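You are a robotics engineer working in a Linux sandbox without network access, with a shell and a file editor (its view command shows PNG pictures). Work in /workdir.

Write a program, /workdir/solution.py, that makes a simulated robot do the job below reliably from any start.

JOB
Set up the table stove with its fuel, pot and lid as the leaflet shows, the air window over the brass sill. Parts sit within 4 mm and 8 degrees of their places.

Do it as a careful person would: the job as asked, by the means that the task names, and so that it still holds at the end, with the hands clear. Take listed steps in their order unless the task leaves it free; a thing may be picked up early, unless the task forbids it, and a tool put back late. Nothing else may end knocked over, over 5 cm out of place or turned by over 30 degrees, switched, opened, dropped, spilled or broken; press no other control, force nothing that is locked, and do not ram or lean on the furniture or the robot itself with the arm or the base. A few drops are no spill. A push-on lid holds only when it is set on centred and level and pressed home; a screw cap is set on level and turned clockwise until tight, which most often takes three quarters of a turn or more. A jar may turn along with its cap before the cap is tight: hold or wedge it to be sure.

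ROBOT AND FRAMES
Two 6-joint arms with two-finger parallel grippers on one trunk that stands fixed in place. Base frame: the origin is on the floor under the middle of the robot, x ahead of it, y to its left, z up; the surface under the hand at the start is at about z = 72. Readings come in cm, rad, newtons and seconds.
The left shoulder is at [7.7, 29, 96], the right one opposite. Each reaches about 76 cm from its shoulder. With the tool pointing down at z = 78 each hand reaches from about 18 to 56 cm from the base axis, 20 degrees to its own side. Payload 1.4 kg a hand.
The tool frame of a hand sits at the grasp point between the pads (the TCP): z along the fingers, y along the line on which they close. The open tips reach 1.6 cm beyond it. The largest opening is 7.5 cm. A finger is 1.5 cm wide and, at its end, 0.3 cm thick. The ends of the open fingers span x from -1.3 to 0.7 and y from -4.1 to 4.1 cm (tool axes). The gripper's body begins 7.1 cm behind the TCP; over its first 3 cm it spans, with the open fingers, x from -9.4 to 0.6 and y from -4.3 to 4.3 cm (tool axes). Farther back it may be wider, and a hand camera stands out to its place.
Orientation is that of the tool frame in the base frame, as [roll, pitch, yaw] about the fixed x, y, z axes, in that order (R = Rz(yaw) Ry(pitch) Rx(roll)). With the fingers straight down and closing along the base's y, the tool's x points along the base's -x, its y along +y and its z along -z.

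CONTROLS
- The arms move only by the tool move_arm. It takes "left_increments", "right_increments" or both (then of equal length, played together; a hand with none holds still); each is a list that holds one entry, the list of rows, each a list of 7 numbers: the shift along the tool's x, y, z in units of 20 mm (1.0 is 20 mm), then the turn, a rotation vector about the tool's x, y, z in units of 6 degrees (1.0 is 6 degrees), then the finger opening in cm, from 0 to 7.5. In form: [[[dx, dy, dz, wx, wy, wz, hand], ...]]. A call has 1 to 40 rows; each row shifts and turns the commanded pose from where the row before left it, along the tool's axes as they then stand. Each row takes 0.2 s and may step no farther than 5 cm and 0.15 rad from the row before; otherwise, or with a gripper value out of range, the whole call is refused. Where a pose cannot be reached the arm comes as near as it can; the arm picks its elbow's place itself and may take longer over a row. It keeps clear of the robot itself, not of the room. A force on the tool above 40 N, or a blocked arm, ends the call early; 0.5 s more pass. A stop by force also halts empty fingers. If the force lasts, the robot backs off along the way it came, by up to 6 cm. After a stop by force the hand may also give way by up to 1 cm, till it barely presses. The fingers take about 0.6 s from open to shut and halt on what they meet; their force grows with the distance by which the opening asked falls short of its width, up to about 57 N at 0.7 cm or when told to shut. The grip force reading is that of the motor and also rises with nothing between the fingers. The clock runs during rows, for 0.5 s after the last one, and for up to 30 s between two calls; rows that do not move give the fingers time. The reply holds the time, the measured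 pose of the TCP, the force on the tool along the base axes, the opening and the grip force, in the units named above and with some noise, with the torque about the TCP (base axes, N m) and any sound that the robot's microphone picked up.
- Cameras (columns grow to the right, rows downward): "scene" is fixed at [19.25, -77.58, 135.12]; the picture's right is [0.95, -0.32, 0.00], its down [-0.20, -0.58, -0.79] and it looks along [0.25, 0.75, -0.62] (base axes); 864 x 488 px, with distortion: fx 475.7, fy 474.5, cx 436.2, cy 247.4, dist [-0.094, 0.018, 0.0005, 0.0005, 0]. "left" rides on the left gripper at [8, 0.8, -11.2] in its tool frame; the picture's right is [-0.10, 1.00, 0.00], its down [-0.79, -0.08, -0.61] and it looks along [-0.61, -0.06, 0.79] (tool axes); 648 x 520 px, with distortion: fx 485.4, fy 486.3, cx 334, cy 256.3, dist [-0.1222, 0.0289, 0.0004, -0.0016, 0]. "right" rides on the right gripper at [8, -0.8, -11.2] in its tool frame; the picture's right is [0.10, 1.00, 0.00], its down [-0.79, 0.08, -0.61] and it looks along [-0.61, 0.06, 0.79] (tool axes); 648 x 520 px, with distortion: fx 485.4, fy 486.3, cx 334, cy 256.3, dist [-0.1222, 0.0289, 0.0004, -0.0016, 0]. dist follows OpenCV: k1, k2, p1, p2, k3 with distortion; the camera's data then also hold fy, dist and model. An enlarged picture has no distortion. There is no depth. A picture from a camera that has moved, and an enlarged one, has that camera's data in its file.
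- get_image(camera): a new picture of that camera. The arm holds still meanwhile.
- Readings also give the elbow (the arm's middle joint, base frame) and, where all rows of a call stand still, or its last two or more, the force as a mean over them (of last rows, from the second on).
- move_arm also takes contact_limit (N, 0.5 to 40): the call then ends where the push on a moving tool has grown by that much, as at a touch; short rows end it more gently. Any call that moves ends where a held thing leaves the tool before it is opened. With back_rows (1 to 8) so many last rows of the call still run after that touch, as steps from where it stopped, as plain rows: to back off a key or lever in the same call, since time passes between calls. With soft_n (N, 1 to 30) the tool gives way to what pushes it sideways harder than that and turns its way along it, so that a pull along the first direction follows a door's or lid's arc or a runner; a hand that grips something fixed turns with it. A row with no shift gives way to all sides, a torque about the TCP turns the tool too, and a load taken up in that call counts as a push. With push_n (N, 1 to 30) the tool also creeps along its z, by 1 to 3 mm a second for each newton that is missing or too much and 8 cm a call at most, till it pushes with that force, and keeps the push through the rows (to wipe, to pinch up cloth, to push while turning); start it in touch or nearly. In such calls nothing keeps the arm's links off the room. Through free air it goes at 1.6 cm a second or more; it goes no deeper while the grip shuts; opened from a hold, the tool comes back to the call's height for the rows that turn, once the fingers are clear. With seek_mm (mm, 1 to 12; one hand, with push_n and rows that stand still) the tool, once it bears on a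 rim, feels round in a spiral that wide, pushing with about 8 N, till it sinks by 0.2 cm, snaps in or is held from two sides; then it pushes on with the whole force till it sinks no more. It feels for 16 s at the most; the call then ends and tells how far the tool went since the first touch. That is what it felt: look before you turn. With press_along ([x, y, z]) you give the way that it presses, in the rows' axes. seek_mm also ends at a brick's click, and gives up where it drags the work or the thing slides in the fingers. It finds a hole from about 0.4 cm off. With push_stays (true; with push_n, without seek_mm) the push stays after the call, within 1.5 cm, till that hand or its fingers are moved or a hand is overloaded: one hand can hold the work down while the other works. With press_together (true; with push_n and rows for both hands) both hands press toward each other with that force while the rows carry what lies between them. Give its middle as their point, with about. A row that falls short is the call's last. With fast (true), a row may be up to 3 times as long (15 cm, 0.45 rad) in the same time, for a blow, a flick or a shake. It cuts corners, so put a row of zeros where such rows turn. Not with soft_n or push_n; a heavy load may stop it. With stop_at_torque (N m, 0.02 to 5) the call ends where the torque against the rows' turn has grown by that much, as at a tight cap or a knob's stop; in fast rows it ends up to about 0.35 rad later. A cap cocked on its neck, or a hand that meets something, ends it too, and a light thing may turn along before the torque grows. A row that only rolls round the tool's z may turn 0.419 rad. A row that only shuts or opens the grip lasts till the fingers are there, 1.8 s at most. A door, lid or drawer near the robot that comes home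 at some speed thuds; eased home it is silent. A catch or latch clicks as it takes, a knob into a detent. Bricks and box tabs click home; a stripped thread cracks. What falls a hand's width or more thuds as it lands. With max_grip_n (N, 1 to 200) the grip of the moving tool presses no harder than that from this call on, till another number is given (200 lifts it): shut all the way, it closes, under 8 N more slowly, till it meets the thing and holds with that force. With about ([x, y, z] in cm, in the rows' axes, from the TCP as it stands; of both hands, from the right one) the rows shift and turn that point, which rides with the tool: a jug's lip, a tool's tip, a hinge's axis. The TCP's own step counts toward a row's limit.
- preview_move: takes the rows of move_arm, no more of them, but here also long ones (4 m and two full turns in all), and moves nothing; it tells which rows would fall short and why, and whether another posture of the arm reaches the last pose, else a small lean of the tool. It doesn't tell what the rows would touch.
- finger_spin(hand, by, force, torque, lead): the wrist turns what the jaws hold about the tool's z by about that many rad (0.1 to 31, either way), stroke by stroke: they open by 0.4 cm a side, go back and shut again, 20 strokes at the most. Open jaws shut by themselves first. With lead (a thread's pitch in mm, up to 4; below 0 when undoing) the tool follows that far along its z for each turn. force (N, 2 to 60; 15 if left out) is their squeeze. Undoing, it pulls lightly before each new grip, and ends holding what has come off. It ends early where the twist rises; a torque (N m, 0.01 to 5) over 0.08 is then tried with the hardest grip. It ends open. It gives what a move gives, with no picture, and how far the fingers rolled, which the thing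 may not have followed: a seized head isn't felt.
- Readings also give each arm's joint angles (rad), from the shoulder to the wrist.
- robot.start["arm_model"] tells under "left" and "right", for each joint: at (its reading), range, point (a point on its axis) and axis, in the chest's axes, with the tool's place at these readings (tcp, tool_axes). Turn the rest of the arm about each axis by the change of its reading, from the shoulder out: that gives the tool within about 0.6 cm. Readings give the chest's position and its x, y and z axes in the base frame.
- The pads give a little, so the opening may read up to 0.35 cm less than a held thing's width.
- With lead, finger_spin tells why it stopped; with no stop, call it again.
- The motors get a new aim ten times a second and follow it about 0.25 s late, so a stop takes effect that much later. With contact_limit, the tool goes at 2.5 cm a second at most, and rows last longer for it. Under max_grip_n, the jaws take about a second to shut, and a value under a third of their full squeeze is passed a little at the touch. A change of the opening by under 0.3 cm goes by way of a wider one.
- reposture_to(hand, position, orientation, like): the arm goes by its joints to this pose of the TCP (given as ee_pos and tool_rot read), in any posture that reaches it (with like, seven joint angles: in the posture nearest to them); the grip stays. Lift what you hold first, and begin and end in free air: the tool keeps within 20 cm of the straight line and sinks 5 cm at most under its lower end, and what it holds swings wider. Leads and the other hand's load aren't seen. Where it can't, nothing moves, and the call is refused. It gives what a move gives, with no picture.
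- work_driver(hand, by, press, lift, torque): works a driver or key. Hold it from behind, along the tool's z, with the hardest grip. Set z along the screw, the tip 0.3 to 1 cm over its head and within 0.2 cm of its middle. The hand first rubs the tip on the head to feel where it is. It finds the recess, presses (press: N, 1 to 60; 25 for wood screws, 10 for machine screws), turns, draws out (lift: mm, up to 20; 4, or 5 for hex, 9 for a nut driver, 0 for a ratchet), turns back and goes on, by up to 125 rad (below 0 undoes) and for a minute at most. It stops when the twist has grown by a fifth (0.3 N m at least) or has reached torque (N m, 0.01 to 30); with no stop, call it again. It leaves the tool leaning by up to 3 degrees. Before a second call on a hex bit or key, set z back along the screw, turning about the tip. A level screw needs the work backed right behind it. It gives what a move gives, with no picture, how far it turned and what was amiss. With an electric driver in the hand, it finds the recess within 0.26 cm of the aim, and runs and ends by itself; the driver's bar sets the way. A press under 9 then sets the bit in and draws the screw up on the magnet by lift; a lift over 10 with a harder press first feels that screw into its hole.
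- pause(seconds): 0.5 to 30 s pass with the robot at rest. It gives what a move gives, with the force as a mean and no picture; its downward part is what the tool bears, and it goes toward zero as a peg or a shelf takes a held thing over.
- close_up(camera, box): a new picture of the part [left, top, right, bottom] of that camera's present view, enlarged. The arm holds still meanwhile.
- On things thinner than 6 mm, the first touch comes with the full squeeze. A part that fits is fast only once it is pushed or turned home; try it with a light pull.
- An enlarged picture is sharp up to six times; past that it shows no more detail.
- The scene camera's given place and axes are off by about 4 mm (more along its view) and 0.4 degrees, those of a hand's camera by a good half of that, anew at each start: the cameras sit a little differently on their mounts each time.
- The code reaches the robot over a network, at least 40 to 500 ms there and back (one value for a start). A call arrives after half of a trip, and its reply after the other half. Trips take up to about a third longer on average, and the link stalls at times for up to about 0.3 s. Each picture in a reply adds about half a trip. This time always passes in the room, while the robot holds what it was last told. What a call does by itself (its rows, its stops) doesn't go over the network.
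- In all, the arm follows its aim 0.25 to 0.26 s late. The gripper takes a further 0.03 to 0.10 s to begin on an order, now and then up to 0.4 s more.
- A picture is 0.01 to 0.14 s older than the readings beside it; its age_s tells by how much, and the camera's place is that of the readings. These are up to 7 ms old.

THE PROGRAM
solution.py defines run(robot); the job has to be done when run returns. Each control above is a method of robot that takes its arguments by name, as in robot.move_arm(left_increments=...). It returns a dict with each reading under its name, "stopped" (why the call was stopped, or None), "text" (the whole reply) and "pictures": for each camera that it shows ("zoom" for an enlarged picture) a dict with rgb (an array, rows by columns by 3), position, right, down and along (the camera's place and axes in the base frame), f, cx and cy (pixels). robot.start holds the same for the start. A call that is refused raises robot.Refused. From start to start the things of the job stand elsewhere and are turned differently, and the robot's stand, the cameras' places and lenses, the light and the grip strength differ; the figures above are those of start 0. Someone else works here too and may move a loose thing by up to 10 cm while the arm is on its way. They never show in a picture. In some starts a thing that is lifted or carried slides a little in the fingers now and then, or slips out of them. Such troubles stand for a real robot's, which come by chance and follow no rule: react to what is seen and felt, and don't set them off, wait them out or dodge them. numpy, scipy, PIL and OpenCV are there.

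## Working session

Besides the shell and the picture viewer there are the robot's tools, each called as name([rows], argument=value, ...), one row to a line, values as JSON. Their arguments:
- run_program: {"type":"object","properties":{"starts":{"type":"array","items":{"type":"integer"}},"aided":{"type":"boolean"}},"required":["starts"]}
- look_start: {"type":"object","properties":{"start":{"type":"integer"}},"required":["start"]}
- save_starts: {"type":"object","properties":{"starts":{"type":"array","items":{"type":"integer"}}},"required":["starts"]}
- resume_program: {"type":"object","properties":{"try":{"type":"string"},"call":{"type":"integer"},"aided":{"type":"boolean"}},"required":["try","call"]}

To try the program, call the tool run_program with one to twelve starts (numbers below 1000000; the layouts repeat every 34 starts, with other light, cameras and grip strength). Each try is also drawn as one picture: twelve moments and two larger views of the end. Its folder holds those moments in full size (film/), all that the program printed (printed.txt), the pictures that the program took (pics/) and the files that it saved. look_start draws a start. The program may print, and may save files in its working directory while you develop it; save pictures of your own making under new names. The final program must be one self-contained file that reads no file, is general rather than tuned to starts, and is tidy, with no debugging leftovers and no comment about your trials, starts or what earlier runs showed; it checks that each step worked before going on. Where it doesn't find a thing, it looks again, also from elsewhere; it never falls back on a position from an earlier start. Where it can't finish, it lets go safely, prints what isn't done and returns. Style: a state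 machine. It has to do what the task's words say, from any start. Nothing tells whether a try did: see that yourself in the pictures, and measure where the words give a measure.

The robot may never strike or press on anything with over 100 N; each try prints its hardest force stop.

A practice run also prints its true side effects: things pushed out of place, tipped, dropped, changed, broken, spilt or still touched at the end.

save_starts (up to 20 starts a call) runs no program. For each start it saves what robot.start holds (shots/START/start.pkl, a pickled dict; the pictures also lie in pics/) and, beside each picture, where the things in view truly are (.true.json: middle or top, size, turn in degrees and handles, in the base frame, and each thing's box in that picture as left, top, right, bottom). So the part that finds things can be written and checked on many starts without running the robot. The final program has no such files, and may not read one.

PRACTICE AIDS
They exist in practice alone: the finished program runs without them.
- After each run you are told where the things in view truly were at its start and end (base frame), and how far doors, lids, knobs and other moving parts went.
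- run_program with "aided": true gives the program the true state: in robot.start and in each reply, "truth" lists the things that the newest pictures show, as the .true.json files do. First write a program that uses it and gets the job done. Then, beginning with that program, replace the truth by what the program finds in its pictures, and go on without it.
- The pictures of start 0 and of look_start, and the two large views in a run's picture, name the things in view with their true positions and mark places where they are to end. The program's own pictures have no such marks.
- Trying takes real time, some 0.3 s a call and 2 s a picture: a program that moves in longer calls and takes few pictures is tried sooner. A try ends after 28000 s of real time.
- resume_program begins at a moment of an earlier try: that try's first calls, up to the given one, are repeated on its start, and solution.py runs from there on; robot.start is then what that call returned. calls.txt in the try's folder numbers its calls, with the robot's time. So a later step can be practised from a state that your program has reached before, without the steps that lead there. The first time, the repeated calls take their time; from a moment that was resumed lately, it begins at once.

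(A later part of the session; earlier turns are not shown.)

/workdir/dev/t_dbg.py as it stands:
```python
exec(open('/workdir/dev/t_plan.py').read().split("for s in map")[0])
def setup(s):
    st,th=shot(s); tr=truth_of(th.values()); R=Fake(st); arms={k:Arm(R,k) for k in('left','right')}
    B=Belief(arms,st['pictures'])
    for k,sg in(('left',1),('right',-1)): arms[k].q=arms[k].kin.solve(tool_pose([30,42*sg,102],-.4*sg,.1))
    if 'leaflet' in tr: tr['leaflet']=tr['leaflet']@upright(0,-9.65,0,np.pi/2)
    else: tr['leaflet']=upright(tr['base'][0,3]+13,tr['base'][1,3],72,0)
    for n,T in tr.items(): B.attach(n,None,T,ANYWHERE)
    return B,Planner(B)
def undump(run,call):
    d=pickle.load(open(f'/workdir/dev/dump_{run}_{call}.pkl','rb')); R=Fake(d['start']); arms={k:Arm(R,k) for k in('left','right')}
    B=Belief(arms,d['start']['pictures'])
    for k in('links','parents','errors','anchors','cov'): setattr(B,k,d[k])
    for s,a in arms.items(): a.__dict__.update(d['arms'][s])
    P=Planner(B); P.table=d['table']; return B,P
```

```bash
cd /workdir; cat dev/src/j_job.py
```

```text
# --------------------------------------------------------------------------------------
# The job, as a state machine
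# --------------------------------------------------------------------------------------

MOST_CARRIES, MOST_INSERTIONS = 3, 5                    # for one grip, and for one carry
MOST_PICKS, MOST_TROUBLES, MOST_DEAD_ENDS = 36, 24, 4   # for the whole job
SEARCH_SPOTS = [(42, 20), (42, -22), (55, 0), (32, 0), (55, 25), (55, -28), (30, 28), (30, -32), (45, 38), (45, -45)]


class State(Enum):
    WAKE = auto()
    SURVEY = auto()
    FIND = auto()
    PLAN = auto()
    REACH = auto()
    GRASP = auto()
    LIFT = auto()
    CARRY = auto()
    ALIGN = auto()
    LOWER = auto()
    RELEASE = auto()
    CHECK = auto()
    REVIEW = auto()
    RECOVER = auto()
    ABANDON = auto()
    RETIRE = auto()
    DONE = auto()


class Job:
    def __init__(self, robot):
        self.robot = robot
        self.arms = {side: Arm(robot, side) for side in ("left", "right")}
        self.belief = Belief(self.arms, robot.start["pictures"])
        self.eyes = Eyes(robot, self.belief)
        self.planner = Planner(self.belief)
        self.hands = Hands(self.belief, self.planner)
        self.pending, self.name, self.plan, self.watcher = list(ORDER), None, None, None
        self.shunned, self.lost_before = [], set()
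        self.picks = self.carries = self.insertions = self.seatings = self.troubles = self.dead_ends = 0

    def run(self):
        state = State.WAKE
        while state is not State.DONE:
            try:
                state = getattr(self, "on_" + state.name.lower())()
            except (Setback, Interrupted, self.robot.Refused, ValueError) as trouble:
                print(f"Trouble in {state.name}: {trouble}")
                state = self.after_trouble(state)
        print("Not done: " + ", ".join(self.pending) if self.pending else "The stove is set up.")

    def after_trouble(self, state):
        self.troubles += 1
        if state in (State.REACH, State.GRASP):
            self.shunned.append((self.side, self.plan.grip))
        if state is State.RETIRE or self.troubles > MOST_TROUBLES + 8:
            return State.DONE
        if self.troubles > MOST_TROUBLES + 4:
            return State.ABANDON if self.holding else State.RETIRE
        return State.RECOVER

    # The part in work

    @property
    def part(self):
        return PARTS[self.name]

    @property
    def side(self):
        return self.plan.side

    @property
    def arm(self):
        return self.arms[self.side]

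    @property
    def holding(self):
        return self.belief.parents.get(self.name) in self.arms

    def gripping_pose(self):
        return self.belief.pose(self.name) @ self.plan.grip

    def goal(self):
        """Where the part is to go, by the latest look at its support."""
        if not self.plan.seated:
            return self.plan.goal
        seats = self.planner.seats(self.name, leaning=True)
        if self.part.seat.yaws == ANY_YAW or not self.plan.final:
            return upright(*seats[0, :3, 3], yaw_of(self.plan.goal))
        return nearest_turn(seats, self.plan.goal)

    def placing_pose(self, rise=0.0):
        return shift(Z * rise) @ self.goal() @ inverse(self.belief.links[self.name])

    def entry(self):
        """The height over its goal at which the part first meets something."""
        return self.part.seat.entry - self.part.seat.rest if self.plan.seated else 0.0

    def offsets(self, goal):
        """How far the points of the part's guiding edge lie from where they are at `goal`."""
        edge, actual = ring(self.part.seat.guide, 0), self.belief.pose(self.name)
        if self.part.seat.yaws == ANY_YAW or self.name == "lid":
            goal = goal @ upright(0, 0, 0, yaw_of(actual) - yaw_of(goal))
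        return apply(actual, edge) - apply(goal, edge)

    def off_axis(self, name):
        return length(self.belief.pose(name)[:2, 3] - self.belief.pose("base")[:2, 3])

    def has_moved(self, start):
        step = difference(start, self.belief.pose(self.name))
        return length(step[:3]) > 1.5 or length(step[3:]) > 15 * DEG

    def shut_fingers(self):
        """Grips, and tells whether the part is between the pads."""
        hold = self.part.hold
        self.arm.grip(0, hold.force)
        return max(hold.width - 0.6, 0.08) < self.arm.width < hold.width + 0.35

    def depth_of_grip(self):
        tips = apply(inverse(self.belief.links[self.name]), FINGER_TIPS)
        return self.part.shape.height - tips[:, 2].min()

    def holds_firmly(self):
        swing = difference(self.plan.grip, inverse(self.belief.links[self.name]))[3:]
        return self.depth_of_grip() > 0.5 * self.part.depth and length(swing) < 12 * DEG

    def sits_right(self, name, slack):
        """Whether the part is on its support, and within so many times the tolerances."""
        seat = PARTS[name].seat
        if name in self.eyes.missing or name not in self.belief.stack():
            return False
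        actual = self.belief.pose(name)
        step = difference(nearest_turn(self.planner.seats(name), actual), actual)
        return max(length(step[:2]) / 0.3, (step[2] + seat.guide * lean_of(actual)) / 0.3, self.off_axis(name) / 0.36,
                   0 if seat.yaws == ANY_YAW else abs(step[5]) / (5 * DEG)) < slack

    def take_stock(self):
        """Lists the parts from the lowest that does not sit right."""
        slack = min(1 + 0.1 * max(self.seatings - 1, 0), 1.3)
        right = [self.sits_right(name, slack if name in self.pending else 1.6) for name in ORDER]
        self.pending = ORDER[(right + [False]).index(False):]

    # Looking

    def search(self, wanted, witnesses=1):
        """Looks from one place after another until all the wanted things are known."""
        free = [side for side in self.arms if not self.belief.held_by(side)]
        for attempt in range(2 * len(SEARCH_SPOTS)):
            doubtful = [name for name in wanted if not self.eyes.knows(name, witnesses)]
            if not doubtful:
                break
            name = doubtful[attempt % len(doubtful)]
            if name in self.belief.links and (name not in self.eyes.missing or attempt < 4):
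                spot = self.belief.pose(name)[:3, 3]
            else:
                spot = np.r_[SEARCH_SPOTS[attempt % len(SEARCH_SPOTS)], TABLE]
            side = "left" if spot[1] + (10, -10)[attempt % 2] > 0 else "right"
            side = side if side in free else free[0]
            self.hands.park(other_side(side))
            bearing = np.arctan2(*(spot - self.arms[side].kin.origin)[1::-1]) + (0, 0.8, -0.8)[attempt % 3]
            if self.hands.face(side, ring(7, 2) + spot, 38, 55 * DEG, bearing=bearing, sight=24 * DEG):
                self.hands.open(side)
                self.eyes.look(side)
            if attempt % 5 == 1:
                self.eyes.look("scene")
        return all(self.eyes.knows(name) for name in wanted)

    def find_lost(self):
        """A part that is gone from the table for the first time is sought upright first; others may lie anyhow."""
        for _ in range(2):
            lost = {name for name in ORDER if not self.eyes.knows(name, witnesses=2)}
            self.eyes.trace({name for name in lost if name in self.lost_before or not self.belief.on_table(name)})
            self.lost_before |= lost
            self.search(ORDER, witnesses=2)
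        self.eyes.trace([])

    def post_watcher(self, place):
        """Has the free hand's camera watch the part at this pose from the side."""
        points = apply(place, rings((self.part.shape.radius, 0), (self.part.seat.guide, -3), (0, 1)))
        side, posture = other_side(self.side), self.arm.kin.solve(place @ self.plan.grip)
        self.watcher = side if self.hands.face(side, points, 33, 38 * DEG, other_goal=posture) else "scene"

    def dismiss_watcher(self):
        watcher, self.watcher = self.watcher, None
        if watcher in self.arms:
            self.hands.park(watcher)

    def watch(self, *others):
        """Looks with the working hand and with the watcher, and returns what either has seen."""
        seen = self.eyes.look(self.side, [self.name, *others])
        if self.watcher:
            seen |= self.eyes.look(self.watcher, [self.name, *others], zoom=True)
        return seen

    def watch_hold(self, *others):
        """Looks at the part in hand. On its way to the stack it has to lie firmly where it lay."""
        before = self.belief.links[self.name]
        seen = self.watch(*others)
        if self.plan.seated and self.name not in seen:
            raise Setback(f"the {self.name} is not seen in the hand")
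        slide = length(difference(before, self.belief.links[self.name])[:3])
        if slide > 0.8 or self.plan.seated and not self.holds_firmly():
            raise Setback(f"the {self.name} has slid in the fingers")
        return seen

    def watch_seat(self):
        """Looks at the part in hand and at the stack, and tells whether the stack was seen."""
        stack = self.belief.stack()
        seen = self.watch_hold(*stack)
        if self.plan.seated and stack & self.eyes.missing:
            raise Setback("not in its place: " + ", ".join(sorted(stack & self.eyes.missing)))
        return bool(seen & stack)

    # The states

    def on_wake(self):
        pictures = self.robot.start["pictures"]
        for side in self.arms:
            self.eyes.calibrate(side, pictures[side])
        for camera in (*self.arms, "scene"):
            self.eyes.study(camera, pictures[camera])
        return State.SURVEY

    def on_survey(self):
        for side, arm in self.arms.items():
            arm.tune()
            arm.travel([arm.kin.solve(PARKED[side])], 3.5)
        for camera in ("scene", *self.arms):
            self.eyes.look(camera)
        self.search(["base", *ORDER], witnesses=2)
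        self.planner.note_table()
        return State.FIND

    def on_find(self):
        """Picks the part to move: the next to go on, or one that has to come off before it."""
        self.plan = None
        self.find_lost()
        self.take_stock()
        if not self.pending:
            return State.REVIEW
        in_the_way = [name for name in self.pending[1:]
                      if name not in self.eyes.missing and not self.belief.on_table(name)]
        name = in_the_way[-1] if in_the_way else self.pending[0]
        if name != self.name:
            self.name, self.seatings, self.shunned = name, 0, []
        if self.picks >= MOST_PICKS or self.troubles >= MOST_TROUBLES or self.dead_ends >= MOST_DEAD_ENDS:
            return State.RETIRE
        return State.PLAN if self.eyes.knows(name) and self.search(["base"]) else State.RETIRE

    def on_plan(self):
        self.picks, self.carries, self.watcher = self.picks + 1, 0, None
        planning = self.planner.plan if self.name == self.pending[0] else self.planner.take_off
        self.plan = planning(self.name, self.shunned) or None
        if self.plan is None:
            self.dead_ends += 1
            self.eyes.missing.add(self.name)
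            raise Setback(f"no grip takes the {self.name} to its place")
        return State.REACH

    def on_reach(self):
        self.hands.park(other_side(self.side))
        self.arm.grip(self.part.hold.width + 2 * FINGER_ROOM)
        tool, start = self.gripping_pose(), self.belief.pose(self.name)
        height = max(HIGH + TABLE - tool[2, 3] + 1.6, 6)
        backs = [-height * share * tool[:3, 2] * [1, 1, 0] for share in (1, 0.5, 0)]
        self.hands.go_to(self.side, [shift(back + Z * rise) @ tool for rise in (height, 6) for back in backs])
        if lean_of(tool) < 132 * DEG or lean_of(start) > 45 * DEG or self.shunned:
            self.post_watcher(start)
        if self.name not in self.watch():
            self.eyes.missing.add(self.name)
            return State.FIND
        return State.FIND if self.has_moved(start) else State.GRASP

    def on_grasp(self):
        start, run_up = self.belief.pose(self.name), self.part.depth + 1.5
        self.hands.go_to(self.side, [shift(way_out(self.gripping_pose()) * run_up) @ self.gripping_pose()])
        for attempt in range(5):
            seen = self.watch()
            if self.name in self.eyes.missing or self.has_moved(start):
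                return State.RECOVER
            if self.name not in seen:
                raise Setback(f"the {self.name} is not in view")
            miss = self.belief.pose(self.side)[:3, 3] - self.gripping_pose()[:3, 3]
            if np.all(np.abs(miss) < np.array([0.25, 0.25, 0.15]) * (1 + 0.25 * attempt)):
                break
            self.hands.come_down(self.side, self.gripping_pose(), RUN_UP if attempt else run_up)
        else:
            raise Setback(f"the fingers do not get round the {self.name}")
        if not self.shut_fingers():
            raise Setback(f"the fingers closed to {self.arm.width} cm on the {self.name}")
        return State.LIFT

    def on_lift(self):
        stacked = not self.belief.on_table(self.name)
        self.belief.hand_over(self.name, self.side, IN_HAND)
        self.arm.weight = self.part.hold.weight
        self.arm.weight_at = apply(self.belief.links[self.name], self.part.shape.middle)
        self.hands.rise(self.side, 2.0 + stacked * (self.part.seat.entry - self.part.seat.rest))
        if self.name not in self.watch() or not self.holds_firmly():
            raise Setback(f"the {self.name} did not come along")
        return State.CARRY

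    def on_carry(self):
        self.carries, self.insertions = self.carries + 1, 0
        self.dismiss_watcher()
        top = max(self.belief.pose(name)[2, 3] + PARTS[name].shape.height for name in self.belief.stack())
        clear = top - self.goal()[2, 3] + 2.0 if self.plan.seated else 3.0
        self.hands.go_to(self.side, [self.placing_pose(clear)], self.watch_hold)
        self.post_watcher(shift(Z * self.entry()) @ self.goal())
        if not self.watch_seat() and self.plan.seated:
            self.eyes.missing.add("base")
            raise Setback("the base is not where it was")
        if clear > self.entry() + 3.5:
            self.hands.go_to(self.side, [self.placing_pose(self.entry() + HOVER + RUN_UP)])
        return State.ALIGN

    def on_align(self):
        self.insertions += 1
        if self.insertions > MOST_INSERTIONS:
            raise Setback(f"the {self.name} does not go in")
        hover = self.entry() + HOVER
        self.hands.come_down(self.side, self.placing_pose(hover), lead_in=LEAD_IN)
        self.watch_seat()
        for attempt in range(8 if self.plan.seated else 2):
            self.hands.come_down(self.side, self.placing_pose(hover), lead_in=LEAD_IN, relax=False)
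            offsets = self.offsets(shift(Z * hover) @ self.goal())
            if offsets[:, 2].mean() > 0.8:
                raise Setback(f"something is in the {self.name}'s way")
            if length(offsets[:, :2]).max() < 0.08 + 0.015 * attempt and np.abs(offsets[:, 2]).max() < 0.3:
                break
        return State.LOWER

    def on_lower(self):
        tool, entry = self.placing_pose(), self.entry()
        height = entry + HOVER
        if entry > 1.4:
            self.hands.sink(self.side, tool, height, entry - 0.8)
            height = entry - 0.8
        if self.offsets(self.goal())[:, 2].mean() < height + 0.45:
            self.hands.sink(self.side, tool, height, -0.25)
        self.arm.relax()
        if not self.plan.seated:
            return State.RELEASE
        self.watch_seat()
        offsets = self.offsets(self.goal())
        seated = offsets[:, 2].max() < 0.35 and length(offsets[:, :2]).max() < 0.35
        centred = self.off_axis(self.name) < 0.2 + 0.03 * self.insertions or not self.plan.final or self.insertions > 3
        if seated and centred:
            return State.RELEASE
        self.hands.rise(self.side, max(entry + HOVER - offsets[:, 2].min(), 0.5) + 0.5)
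        return State.ALIGN

    def on_release(self):
        self.seatings += self.plan.final
        self.arm.weight = 0.0
        self.arm.relax()
        self.arm.grip(self.part.hold.width + 1.5)
        if self.plan.seated:
            self.belief.hand_over(self.name, self.part.seat.support, SET_DOWN)
        else:
            self.belief.hand_over(self.name, None, FALLEN)
            self.belief.settle(self.name)
        self.hands.rise(self.side, self.part.depth + 3.0)
        return State.CHECK

    def on_check(self):
        if self.name not in self.watch():
            self.eyes.missing.add(self.name)
        return State.FIND

    def on_review(self):
        """Looks the whole stack over from both sides."""
        for side in self.arms:
            self.hands.park(other_side(side))
            if self.hands.face(side, apply(self.belief.pose("base"), rings((9, 0), (7, 18))), 38, 35 * DEG):
                self.eyes.look(side, self.belief.stack())
        self.take_stock()
        return State.FIND if self.pending else State.RETIRE

    def on_recover(self):
        """Backs off. A part that is still in hand gets another try, or is set down on the table."""
        if self.plan is None:
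            return State.SURVEY if self.planner.table is None else State.FIND
        if self.holding and not self.shut_fingers():
            self.arm.weight = 0.0
            self.belief.stand(self.name, self.belief.pose(self.name)[2, 3] - self.planner.room_below(self.name), FALLEN)
            self.eyes.missing.add(self.name)
            self.lost_before.add(self.name)
        if not self.holding:
            self.arm.grip(self.part.hold.width + 2 * FINGER_ROOM)
            self.hands.rise(self.side, 7)
            return State.FIND
        self.hands.rise(self.side, 2)
        if self.name not in self.watch():  # it may hang by the very tips
            hanging = shift(-Z * max(self.depth_of_grip(), 0)) @ self.belief.pose(self.name)
            self.belief.attach(self.name, self.side, inverse(self.belief.pose(self.side)) @ hanging, IN_HAND)
        self.search(sorted(self.belief.stack() & self.eyes.missing))
        self.take_stock()
        if (self.carries >= MOST_CARRIES or not self.holds_firmly() or self.pending[0] != self.name
                or not self.eyes.knows("base")):
            aside = self.planner.set_aside(self.name, self.side, max(self.carries - MOST_CARRIES, 0))
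            if aside is None:
                return State.ABANDON
            self.plan = aside
        return State.CARRY

    def on_abandon(self):
        """Sets the part down on whatever is under it."""
        with suppress(Interrupted):
            self.hands.rise(self.side, -self.planner.room_below(self.name))
        self.plan.seated = self.plan.final = False
        return State.RELEASE

    def on_retire(self):
        for side in self.arms:
            self.hands.park(side)
        return State.DONE


def run(robot):
    Job(robot).run()
```

```bash
cd /workdir; cat dev/src/e_parts.py dev/src/f_belief.py
```

```text
# --------------------------------------------------------------------------------------
# The parts. Each stands on z = 0; the base's sill and the stove's window look along -y
# --------------------------------------------------------------------------------------

TABLE = 72.0


def base_shape():
    frame = [(6.1, 1.6), (6.97, 1.6), (6.97, 2.25), (6.28, 2.25), (6.1, 2.05)]
    return Shape([block((-8.8, 8.8), (-8.8, 8.8), (0.1, 1.6), radius=0.2),
                  *(solid([(side * out, out, z) for out, z in frame for side in (-1, 1)], k) for k in range(4)),
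                  block((-1.8, 1.8), (-6.07, -4.84), (1.6, 2.8), radius=0.08),
                  Lathe([(0, 1.6), (0.48, 1.6), (0.48, 4.25), (0.28, 4.7), (0, 4.7)], smooth=(2,))])


def stove_shape():
    solids = [block((-6, -2.03), (-6, -4.8), (0, 3.05)), block((2.03, 4.8), (-6, -4.8), (0, 3.05))]
    for k in range(4):
        solids.append(block((-6, 4.8), (-6, -4.8), (0 if k else 3.05, 7.4), k))
        for end, side in ((-6, -1), (4.8, 1)):
            merlon = [(end, 7.4), (end, 8.2), (side * 0.58, 8.2), (side * 0.42, 8.04), (side * 0.42, 7.4)]
            solids.append(solid([(x, y, z) for x, z in merlon for y in (-6, -4.8)], k))
    return Shape(solids)


@dataclass
class Looks:
    """How to tell a thing in a picture. Colours are brightness, blueness and greenness against the table's."""
    colour: tuple
    tolerance: tuple
    patch: np.ndarray           # points that show this colour, however the thing is turned
    surround: np.ndarray        # points that do not
    yaws: tuple = (0,)          # turns to try, in degrees
    mark: tuple = None          # corners of a box round the edges that only its front has
    mark_points: int = 0        # so many of those edges' points have to be in view
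    bands: tuple = ()           # rings round its side, of which the first is the bluer


@dataclass
class Hold:
    """How to grip a part."""
    spots: list                 # where the pads meet it: (x, y, heading of the tool, bank of the jaws)
    tip: float                  # height of the finger tips
    width: float
    force: float
    weight: float
    tilts: tuple = (-30, 45)    # degrees by which the fingers may lean


@dataclass
class Seat:
    """Where a part belongs on its support: the heights of its foot, and the turns at which it fits."""
    support: str
    rest: float
    entry: float                # from here down, the support guides it
    yaws: tuple
    guide: float                # radius of the edge that has to go in
    leans: tuple = (0,)         # degrees about its x at which it may be set on, to sink level when let go


@dataclass
class Part:
    shape: Shape
    looks: Looks
    hold: Hold = None
    seat: Seat = None

    @property
    def depth(self):
        """How far the finger tips reach down past its top."""
        return self.shape.height - self.hold.tip


ANY_YAW, QUARTERS = tuple(range(0, 360, 15)), (0, 90, 180, 270)


def across(headings):
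    return [(0, 0, heading * DEG, 0) for heading in headings]


def by_wall(radius, bearings, flare=0.0):
    return [(radius * np.cos(bearing * DEG), radius * np.sin(bearing * DEG), (bearing + side * 90) * DEG, side * flare)
            for bearing in bearings for side in (-1, 1)]


def rings(*circles):
    return np.vstack([ring(radius, height) for radius, height in circles])


def leaflet_face(ups, sideways):
    return np.array([(15 * up, y, 26.5 * up) for up in ups for y in sideways])


PARTS = {
    "base": Part(
        base_shape(),
        Looks((-0.24, 0.73, -0.08), (0.25, 0.16, 0.06), rings((3.5, 1.6), (7.9, 1.6)), ring(13, 0), (0, 30, 60),
              ((-1.9, -6.2, 2.3), (1.9, -4.7, 2.9)), 14)),
    "pan": Part(
        Shape([Lathe([(0.55, 0), (4.4, 0), (4.4, 0.78), (4.15, 0.78), (4.15, 0.27), (1.3, 0.27), (1.3, 1.8),
                      (0.55, 1.8)])]),
        Looks((0.38, 0.47, -0.08), (0.4, 0.22, 0.05), rings((2.6, 0.4), (3.8, 0.5)), ring(5.5, 0.3)),
        Hold(across(ANY_YAW), 0.65, 2.6, 30, 1.3), Seat("base", 1.6, 4.7, ANY_YAW, 0.55)),
    "cup": Part(
        Shape([Lathe([(0, 0), (1.6, 0), (1.6, 1.76), (2.45, 1.76), (2.45, 3.1), (2.24, 3.1), (2.04, 2.9),
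                      (2.04, 2.0), (0, 2.0)])]),
        Looks((-0.1, -0.25, 0.09), (0.45, 0.27, 0.06), rings((1, 2.6), (2, 2.8)), ring(4, 2)),
        Hold(across(ANY_YAW), 1.4, 4.9, 30, 1.3, (-100, 100)), Seat("pan", 1.8, 3.1, ANY_YAW, 0.55)),
    "tablet": Part(
        Shape([Lathe([(0, 0), (1.9, 0), (1.9, 1.3), (1.88, 2.3), (1.78, 2.4), (0, 2.4)], smooth=(3,))]),
        Looks((0.26, 1.1, 0.01), (0.3, 0.17, 0.08), rings((0.7, 2.3), (1.5, 2.2)), ring(3.2, 2),
              bands=(ring(1.92, 1.85, 32), ring(1.92, 0.55, 32))),
        Hold(across(ANY_YAW), 1.25, 3.8, 20, 0.4, (-180, 175)), Seat("cup", 2.0, 3.1, ANY_YAW, 1.9)),
    "stove": Part(
        stove_shape(),
        Looks((0.07, 0.42, -0.01), (0.35, 0.18, 0.04), rings((5.5, 7.8), (5.5, 4)), ring(10.5, 4), (0, 30, 60),
              ((-2.2, -6.1, -0.1), (2.2, -4.7, 3.2)), 32),
        Hold(by_wall(5.4, QUARTERS), 5.3, 1.2, 200, 3.3, (-10, 55)), Seat("base", 1.6, 2.8, (0,), 6.0)),
    "trivet": Part(
        Shape([Lathe([(2.24, 0), (2.88, 0), (2.88, 1.6), (2.43, 1.6), (2.24, 1.4)]),
               *(block((2.6, 6.3), (-0.36, 0.36), (0, 1.6), k, 0.1) for k in range(4))]),
        Looks((-0.62, 0.62, -0.08), (0.27, 0.17, 0.06), ring(2.55, 1.1, 32), rings((0.5, 0.8), (5, 0.8)), (0, 30, 60)),
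        Hold(across((45, 135, 225, 315)), 0.4, 5.76, 40, 1.9, (-15, 45)), Seat("stove", 7.4, 8.2, QUARTERS, 5.4)),
    "pot": Part(
        Shape([Lathe([(0, 0), (2.1, 0), (2.1, 0.6), (3.8, 0.6), (5.78, 1.27), (6.6, 2.68), (6.8, 5.7), (6.4, 5.7),
                      (6.25, 2.8), (5.5, 1.57), (3.8, 0.9), (0, 0.9)], smooth=(3, 4, 5, 8, 9, 10))]),
        Looks((-0.73, 0.69, -0.07), (0.3, 0.17, 0.06), rings((3, 4), (6, 4.5)), ring(8.5, 3.5)),
        Hold(by_wall(6.53, ANY_YAW, 3.5 * DEG), 3.4, 0.5, 200, 3.4, (-10, 45)),
        Seat("trivet", 1.0, 1.6, ANY_YAW, 2.1)),
    "lid": Part(
        Shape([Lathe([(0, 0), (6.2, 0), (6.2, 0.78), (7.1, 0.78), (7.1, 1.6), (0, 1.6)]),
               block((-5.5, 5.5), (-0.7, 0.7), (1.6, 3.8), radius=0.08)]),
        Looks((-0.17, 0.32, -0.1), (0.22, 0.16, 0.04), rings((3, 1.6), (6.3, 1.5)), ring(8.5, 1),
              (0, 30, 60, 90, 120, 150)),
        Hold([(x, 0, heading, 0) for x in (0, -1.5, 1.5, -3, 3) for heading in (0, np.pi)],
             2.0, 1.4, 200, 1.1, (-30, 75)),
        Seat("pot", 4.92, 5.7, (0, 180), 6.2, (0, -3, 3, -6, 6))),
    "leaflet": Part(
        Shape([solid([(x + thick, y, z) for x, z in ((0, 0), (15, 26.5)) for thick in (0, 0.3) for y in (-21, 21)])]),
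        Looks((0.38, 0.65, -0.03), (0.3, 0.16, 0.06), leaflet_face((0.06, 0.25, 0.5, 0.9), (-19, -12, -4, 4, 12, 19)),
              np.vstack([leaflet_face((0.1, 0.3, 0.5), (-24, 24)), grid((-2.5,), range(-18, 19, 6), (0,))]),
              (-20, 0, 20))),
}
ORDER = [name for name, part in PARTS.items() if part.seat]


# --------------------------------------------------------------------------------------
# What is known of the poses of the parts, the cameras and the arms: one Kalman filter
# --------------------------------------------------------------------------------------

JOINT_ERROR = np.array([1.2, 1.0, 1.5, 2.5, 2.0, 1.5]) * DEG     # the same in every posture
JOINT_DRIFT = np.array([0.25, 0.25, 0.3, 0.4, 0.35, 0.35]) * DEG  # changes with the posture
MODEL_ERROR = 0.025

ANYWHERE = spread(10, 0.02, 0.002, 0.5)
IN_HAND = spread(0.25, 0.2, 0.04, 0.04)
SET_DOWN = spread(0.2, 0.15, 0.025, 0.04)
SET_ASIDE = spread(0.4, 0.02, 0.002, 0.06)
PUSHED = spread(0.5, 0.001, 0.0001, 0.07)
FALLEN = spread(0.4, 0.4, 0.05, 0.05)
SLID = np.diag(np.array([0.5, 0.1, 0.5, 0.03, 0.12, 0.03]) ** 2)  # between the pads, in the tool's axes


@dataclass
class Estimate:
    """A pose, and how it changes with the filter's unknowns."""
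    pose: np.ndarray
    slope: np.ndarray

    def __matmul__(self, other):
        return Estimate(self.pose @ other.pose, adjoint(inverse(other.pose)) @ self.slope + other.slope)

    def inverse(self):
        return Estimate(inverse(self.pose), -adjoint(self.pose) @ self.slope)


class Belief:
    """A tree of poses. A thing's parent is the room (None), a hand ("left", "right") or a part."""

    def __init__(self, arms, pictures):
        self.arms, self.links, self.parents = arms, {}, {}
        self.errors = {(side, kind): np.zeros(6) for side in arms for kind in ("fixed", "drift")}
        self.anchors = {side: arm.q for side, arm in arms.items()}
        names = [*self.errors, *(camera + " camera" for camera in pictures), *PARTS]
        self.slots = {name: slice(6 * i, 6 * i + 6) for i, name in enumerate(names)}
        self.cov = np.zeros((6 * len(names), 6 * len(names)))
        self.attach("scene camera", None, camera_pose(pictures["scene"]), spread(0.45, 0.7, 0.008, 0.008))
        for side, arm in arms.items():
            mount = inverse(arm.kin.forward(arm.motors)) @ camera_pose(pictures[side])
            self.attach(side + " camera", side, mount, spread(0.25, 0.3, 0.005, 0.005))
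            self.loosen((side, "fixed"), np.diag(JOINT_ERROR ** 2))
            self.loosen((side, "drift"), np.diag(JOINT_DRIFT ** 2))
        self.told = dict(self.links)

    def attach(self, name, parent, link, doubt):
        self.parents[name], self.links[name] = parent, link
        self.transform(name, np.zeros((6, 6)))
        self.loosen(name, doubt)

    def hand_over(self, name, parent, doubt):
        """Gives a part another parent without moving it."""
        self.attach(name, parent, inverse(self.pose(parent)) @ self.pose(name), doubt)

    def stand(self, name, height, doubt):
        """Has a part stand upright in the room, under where it is."""
        frame = self.pose(name)
        self.attach(name, None, upright(*frame[:2, 3], height, yaw_of(frame)), doubt)

    def settle(self, name):
        """Has a part that is all but upright on the table stand exactly so."""
        if self.on_table(name):
            self.stand(name, TABLE, SET_ASIDE)

    def loosen(self, name, doubt):
        self.cov[self.slots[name], self.slots[name]] += doubt

    def transform(self, name, matrix):
        self.cov[self.slots[name]] = matrix @ self.cov[self.slots[name]]
        self.cov[:, self.slots[name]] = self.cov[:, self.slots[name]] @ matrix.T

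    def turn_about_z(self, name, angle):
        self.links[name] = self.links[name] @ upright(0, 0, 0, angle)
        self.transform(name, adjoint(upright(0, 0, 0, -angle)))

    def memory(self, side, q):
        return np.exp(-length(q - self.anchors[side]) / 1.2)

    def offset(self, side, q):
        """True joint angles less their readings."""
        return self.errors[side, "fixed"] + self.errors[side, "drift"] * self.memory(side, q)[..., None]

    def true_angles(self, side):
        return self.arms[side].q + self.offset(side, self.arms[side].q)

    def readings(self, side, q):
        """The readings at which the joints truly stand at q."""
        return q - self.offset(side, q - self.offset(side, q))

    def catch_up(self):
        """Forgets as much of the arms' drift as their moves have outdated."""
        for side, arm in self.arms.items():
            kept = 0.98 * self.memory(side, arm.q)
            self.errors[side, "drift"] *= kept
            self.transform((side, "drift"), kept * np.eye(6))
            self.loosen((side, "drift"), (1 - kept ** 2) * np.diag(JOINT_DRIFT ** 2))
            self.anchors[side] = arm.q

    def estimate(self, name):
        slope = np.zeros((6, len(self.cov)))
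        if name is None:
            return Estimate(np.eye(4), slope)
        if name in self.arms:
            kin, q = self.arms[name].kin, self.true_angles(name)
            tool = kin.forward(q)
            for kind in ("fixed", "drift"):
                slope[:, self.slots[name, kind]] = np.kron(np.eye(2), tool[:3, :3].T) @ kin.jacobian(q)
            return Estimate(tool, slope)
        slope[:, self.slots[name]] = np.eye(6)
        return self.estimate(self.parents[name]) @ Estimate(self.links[name], slope)

    def pose(self, name):
        if name in self.arms:
            return self.arms[name].kin.forward(self.true_angles(name))
        return np.eye(4) if name is None else self.pose(self.parents[name]) @ self.links[name]

    def doubt(self, estimate):
        return estimate.slope @ self.cov @ estimate.slope.T

    def viewpoint(self, camera, view):
        """The camera's estimate for one picture, which may be an enlarged part of its view."""
        name, told = camera + " camera", self.told[camera + " camera"]
        if camera in self.arms:
            told = self.arms[camera].kin.forward(self.arms[camera].motors) @ told
        return self.estimate(name) @ Estimate(inverse(told) @ view.told, np.zeros((6, len(self.cov))))

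    def seen_from(self, camera, view, name):
        return self.viewpoint(camera, view).inverse() @ self.estimate(name)

    def update(self, camera, view, name, match, extent):
        """Takes in a match, allowing for a shape that is a little larger, smaller or askew."""
        eye = inverse(match.pose)[:3, 3]
        error = spread(1, 1, 2 / extent, 1 / extent)
        error[:3, :3] += np.outer(eye, eye) / extent ** 2
        damping = np.linalg.inv(np.eye(6) + match.weight @ error * MODEL_ERROR ** 2)
        weight, done = damping @ match.weight, np.zeros(len(self.cov))
        for _ in range(3):
            seen = self.seen_from(camera, view, name)
            gain = self.cov @ seen.slope.T @ np.linalg.inv(np.eye(6) + weight @ self.doubt(seen))
            step = gain @ (damping @ match.pull + weight @ (difference(seen.pose, match.pose) + seen.slope @ done))
            for key in self.errors:
                self.errors[key] += (step - done)[self.slots[key]]
            for key in self.links:
                self.links[key] = self.links[key] @ nudge((step - done)[self.slots[key]])
            done = step
        self.cov -= gain @ weight @ seen.slope @ self.cov
        self.cov = (self.cov + self.cov.T) / 2

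    def things(self):
        return {name: self.pose(name) for name in PARTS if name in self.links}

    def stack(self):
        """The base and what stands on it."""
        names = {"base"}
        for name in ORDER:
            names |= {name} if self.parents.get(name) in names else set()
        return names

    def on_table(self, name):
        """Whether the thing stands upright on the table itself."""
        link = self.links.get(name, np.eye(4))
        return self.parents.get(name) is None and lean_of(link) < 4 * DEG and abs(link[2, 3] - TABLE) < 0.6

    def held_by(self, side):
        return next((name for name in PARTS if self.parents.get(name) == side), None)

    def body(self, side, q=None):
        """The balls of an arm and its hand, as they stand or at these angles."""
        arm, q = self.arms[side], self.true_angles(side) if q is None else q
        return np.vstack([link_balls(arm.kin, q), moved(arm.kin.forward(q), hand_balls(arm.width))])
```

```bash
cd /workdir; sed -n 85,200p runs/027_start32/calls.txt | cut -c1-220; cat dev/t_stress.py; cat dev/t_same.py; ls dev
```

```text
85 209.7 s move_arm
86 209.9 s get_image
87 210.9 s close_up
88 215.3 s move_arm
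89 219.2 s move_arm
90 222.8 s move_arm
91 223.8 s move_arm
92 224.1 s get_image
93 225.1 s close_up
94 227.8 s move_arm
95 231.7 s move_arm
96 232.0 s get_image
97 232.9 s close_up
98 237.2 s move_arm
99 241.1 s move_arm
100 244.8 s move_arm
101 245.8 s move_arm
102 246.2 s get_image
103 247.2 s close_up
104 250.1 s move_arm
105 254.1 s move_arm
106 254.5 s get_image
107 255.5 s close_up
108 259.7 s move_arm
109 263.5 s move_arm
110 267.4 s move_arm
111 271.1 s move_arm
112 272.1 s move_arm
113 272.4 s get_image
114 273.3 s close_up
115 276.1 s move_arm
116 280.5 s move_arm
117 280.8 s get_image
118 281.7 s close_up
119 285.9 s move_arm
120 289.8 s move_arm
121 293.6 s move_arm
122 297.3 s move_arm
123 298.3 s move_arm
124 298.6 s get_image
125 299.5 s close_up
126 302.5 s move_arm
127 304.1 s move_arm
128 306.6 s move_arm
129 306.9 s get_image
130 307.7 s close_up
131 312.3 s move_arm
132 314.7 s move_arm
133 319.2 s move_arm
134 319.4 s get_image
135 320.4 s close_up
136 324.7 s move_arm
137 325.0 s get_image
138 325.9 s close_up
139 330.0 s move_arm
140 333.9 s move_arm
141 337.7 s move_arm
142 341.3 s move_arm
143 344.9 s move_arm
144 348.5 s move_arm
145 352.2 s move_arm
146 355.8 s move_arm
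147 356.9 s move_arm
148 357.2 s get_image
149 358.1 s close_up
150 360.7 s move_arm
151 365.6 s move_arm
152 365.9 s get_image
153 366.7 s close_up
154 370.9 s move_arm
155 374.5 s move_arm
156 375.7 s move_arm
157 376.0 s get_image
158 376.9 s close_up
159 379.7 s move_arm
160 384.5 s move_arm
161 384.9 s get_image
162 385.8 s close_up
163 389.9 s move_arm
164 393.5 s move_arm
165 397.1 s move_arm
166 400.7 s move_arm
167 401.8 s move_arm
168 402.1 s get_image
169 403.0 s close_up
170 405.8 s move_arm
171 410.8 s move_arm
172 411.1 s get_image
173 412.1 s close_up
174 416.6 s move_arm
175 420.7 s move_arm
176 424.4 s move_arm
177 425.5 s move_arm
178 425.9 s get_image
179 426.8 s close_up
180 429.6 s move_arm
181 435.1 s move_arm
182 435.4 s get_image
183 436.3 s close_up
184 441.0 s move_arm
185 442.6 s move_arm
186 445.0 s move_arm
187 446.7 s move_arm
188 449.0 s move_arm
189 449.3 s get_image
190 450.1 s close_up
191 454.7 s move_arm
192 456.4 s move_arm
193 456.7 s get_image
194 461.1 s move_arm
195 462.7 s move_arm
196 463.1 s get_image
197 467.1 s move_arm
198 468.9 s move_arm
199 469.3 s get_image
200 474.6 s move_arm
"""t_stress.py seed0 seed1: plans whole jobs on perturbed layouts"""
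exec(open('/workdir/dev/t_dbg.py').read())
def perturbed(seed):
    rng=np.random.default_rng(seed); s=seed%20; B,P=setup(s); note=''
    for k in B.arms:
        B.errors[k,'fixed'][:]=rng.normal(size=6)*JOINT_ERROR*.8
        B.arms[k].q=B.arms[k].kin.solve(PARKED[k])
    if seed>=20:
        d=np.r_[rng.uniform(-3,3),rng.uniform(-4,4),0]; far=max(B.pose(n)[0,3] for n in ('base','pot','stove')); near=min(B.pose(n)[0,3] for n in ORDER)
        d[0]=np.clip(d[0],21-near,59.5-far)
        for n in B.things(): B.links[n]=shift(d)@B.links[n]
        for n in('stove','trivet','lid'): B.links[n]=B.links[n]@upright(0,0,0,rng.uniform(-3.2,3.2) if n!='stove' else rng.integers(4)*np.pi/2+rng.uniform(-.2,.2))
    P.note_table()
    return B,P,rng
def nudge_thing(B,P,rng,n):
    old=B.links[n]
    for _ in range(30):
        a,r=rng.uniform(0,6.3),rng.uniform(3,10); T=shift([r*np.cos(a),r*np.sin(a),0])@old
        if 21<T[0,3]<59 and abs(T[1,3])<48 and P.gap(moved(T,part_balls(PARTS[n])),P.obstacles({n}))>1.0: B.links[n]=T; return True
if __name__=='__main__':
  for seed in range(int(sys.argv[1]),int(sys.argv[2])):
    B,P,rng=perturbed(seed); t0=time.time(); out=[]; mv=rng.choice(ORDER)
    for n in ORDER:
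        m='*' if n==mv and seed>=20 and nudge_thing(B,P,rng,n) else ''
        T=B.pose(n); p=P.plan(n,()); o=n[:2]+m+' '+(desc(B,p,T) if p else 'NONE(%.0f,%.0f,%.0f)'%(*T[:2,3],yaw_of(T)/DEG))
        if p and not p.final:
            p2=P.transfer(n,p.goal,P.seats(n,True)); o+='>'+desc(B,p2,p.goal); last=p2
        else: last=p
        if last and lean_of(last.goal)>.01: o+=' L%.0f'%(lean_of(last.goal)/DEG)
        out.append(o)
        sup=PARTS[n].seat.support; B.attach(n,sup,inverse(B.pose(sup))@P.seats(n)[0],SET_DOWN)
    print(seed,'%.0fs'%(time.time()-t0),B.pose('base')[:2,3].round(),'|'.join(out),flush=True)
exec(open('/workdir/dev/replay.py').read().split("if __name__")[0])
G,job,rec=replay(sys.argv[1],None,None,'/tmp/dbg.py')
old=rec.robot.log; worst=0
for (n,k,_),(m,l,_) in zip(old[1:],rec.log[1:]):
    for key in k:
        if 'increments' in key: worst=max(worst,np.abs(np.array(k[key])-np.array(l[key])).max() if np.shape(k[key])==np.shape(l[key]) else 99)
print(sys.argv[1],len(old),len(rec.log),'worst',worst)
ana1.py
ana2.py
ana3.py
ana4.py
analib.py
build.sh
c0.py
cam0.pkl
cam3.pkl
cam6.pkl
col.pkl
dims_new.json
dump_017_start13_253.pkl
dump_017_start2_217.pkl
dump_017_start2_252.pkl
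dump_017_start2_273.pkl
ed.py
explore2.py
explore3.py
explore4.py
explore5.py
explore_body.py
f0.py
f1.py
f2.py
fallen
flib.py
geo.py
geofit.py
geolib.py
k0.py
lib.py
m.png
m2.png
old
plot.py
replay.py
simple.py
src
summ.py
t_band.py
t_calls.py
t_cand.py
t_collect.py
t_collect2.py
t_crop.py
t_dbg.py
t_drift.py
t_dump.py
t_f0.py
t_f1.py
t_f2.py
t_f3.py
t_f4.py
t_f5.py
t_f6.py
t_fplan.py
t_front.py
t_guard.py
t_guard2.py
t_guard3.py
t_guard4.py
t_held.py
t_kin.py
t_miss.py
t_miss2.py
t_over.py
t_plan.py
t_s22.py
t_same.py
t_scene.py
t_side.py
t_slips.py
t_stress.py
t_tracks.py
t_unused.py
t_votes.py
t_votes2.py
tail.py
tail_drop.py
tail_guard.py
tail_weigh.py
```

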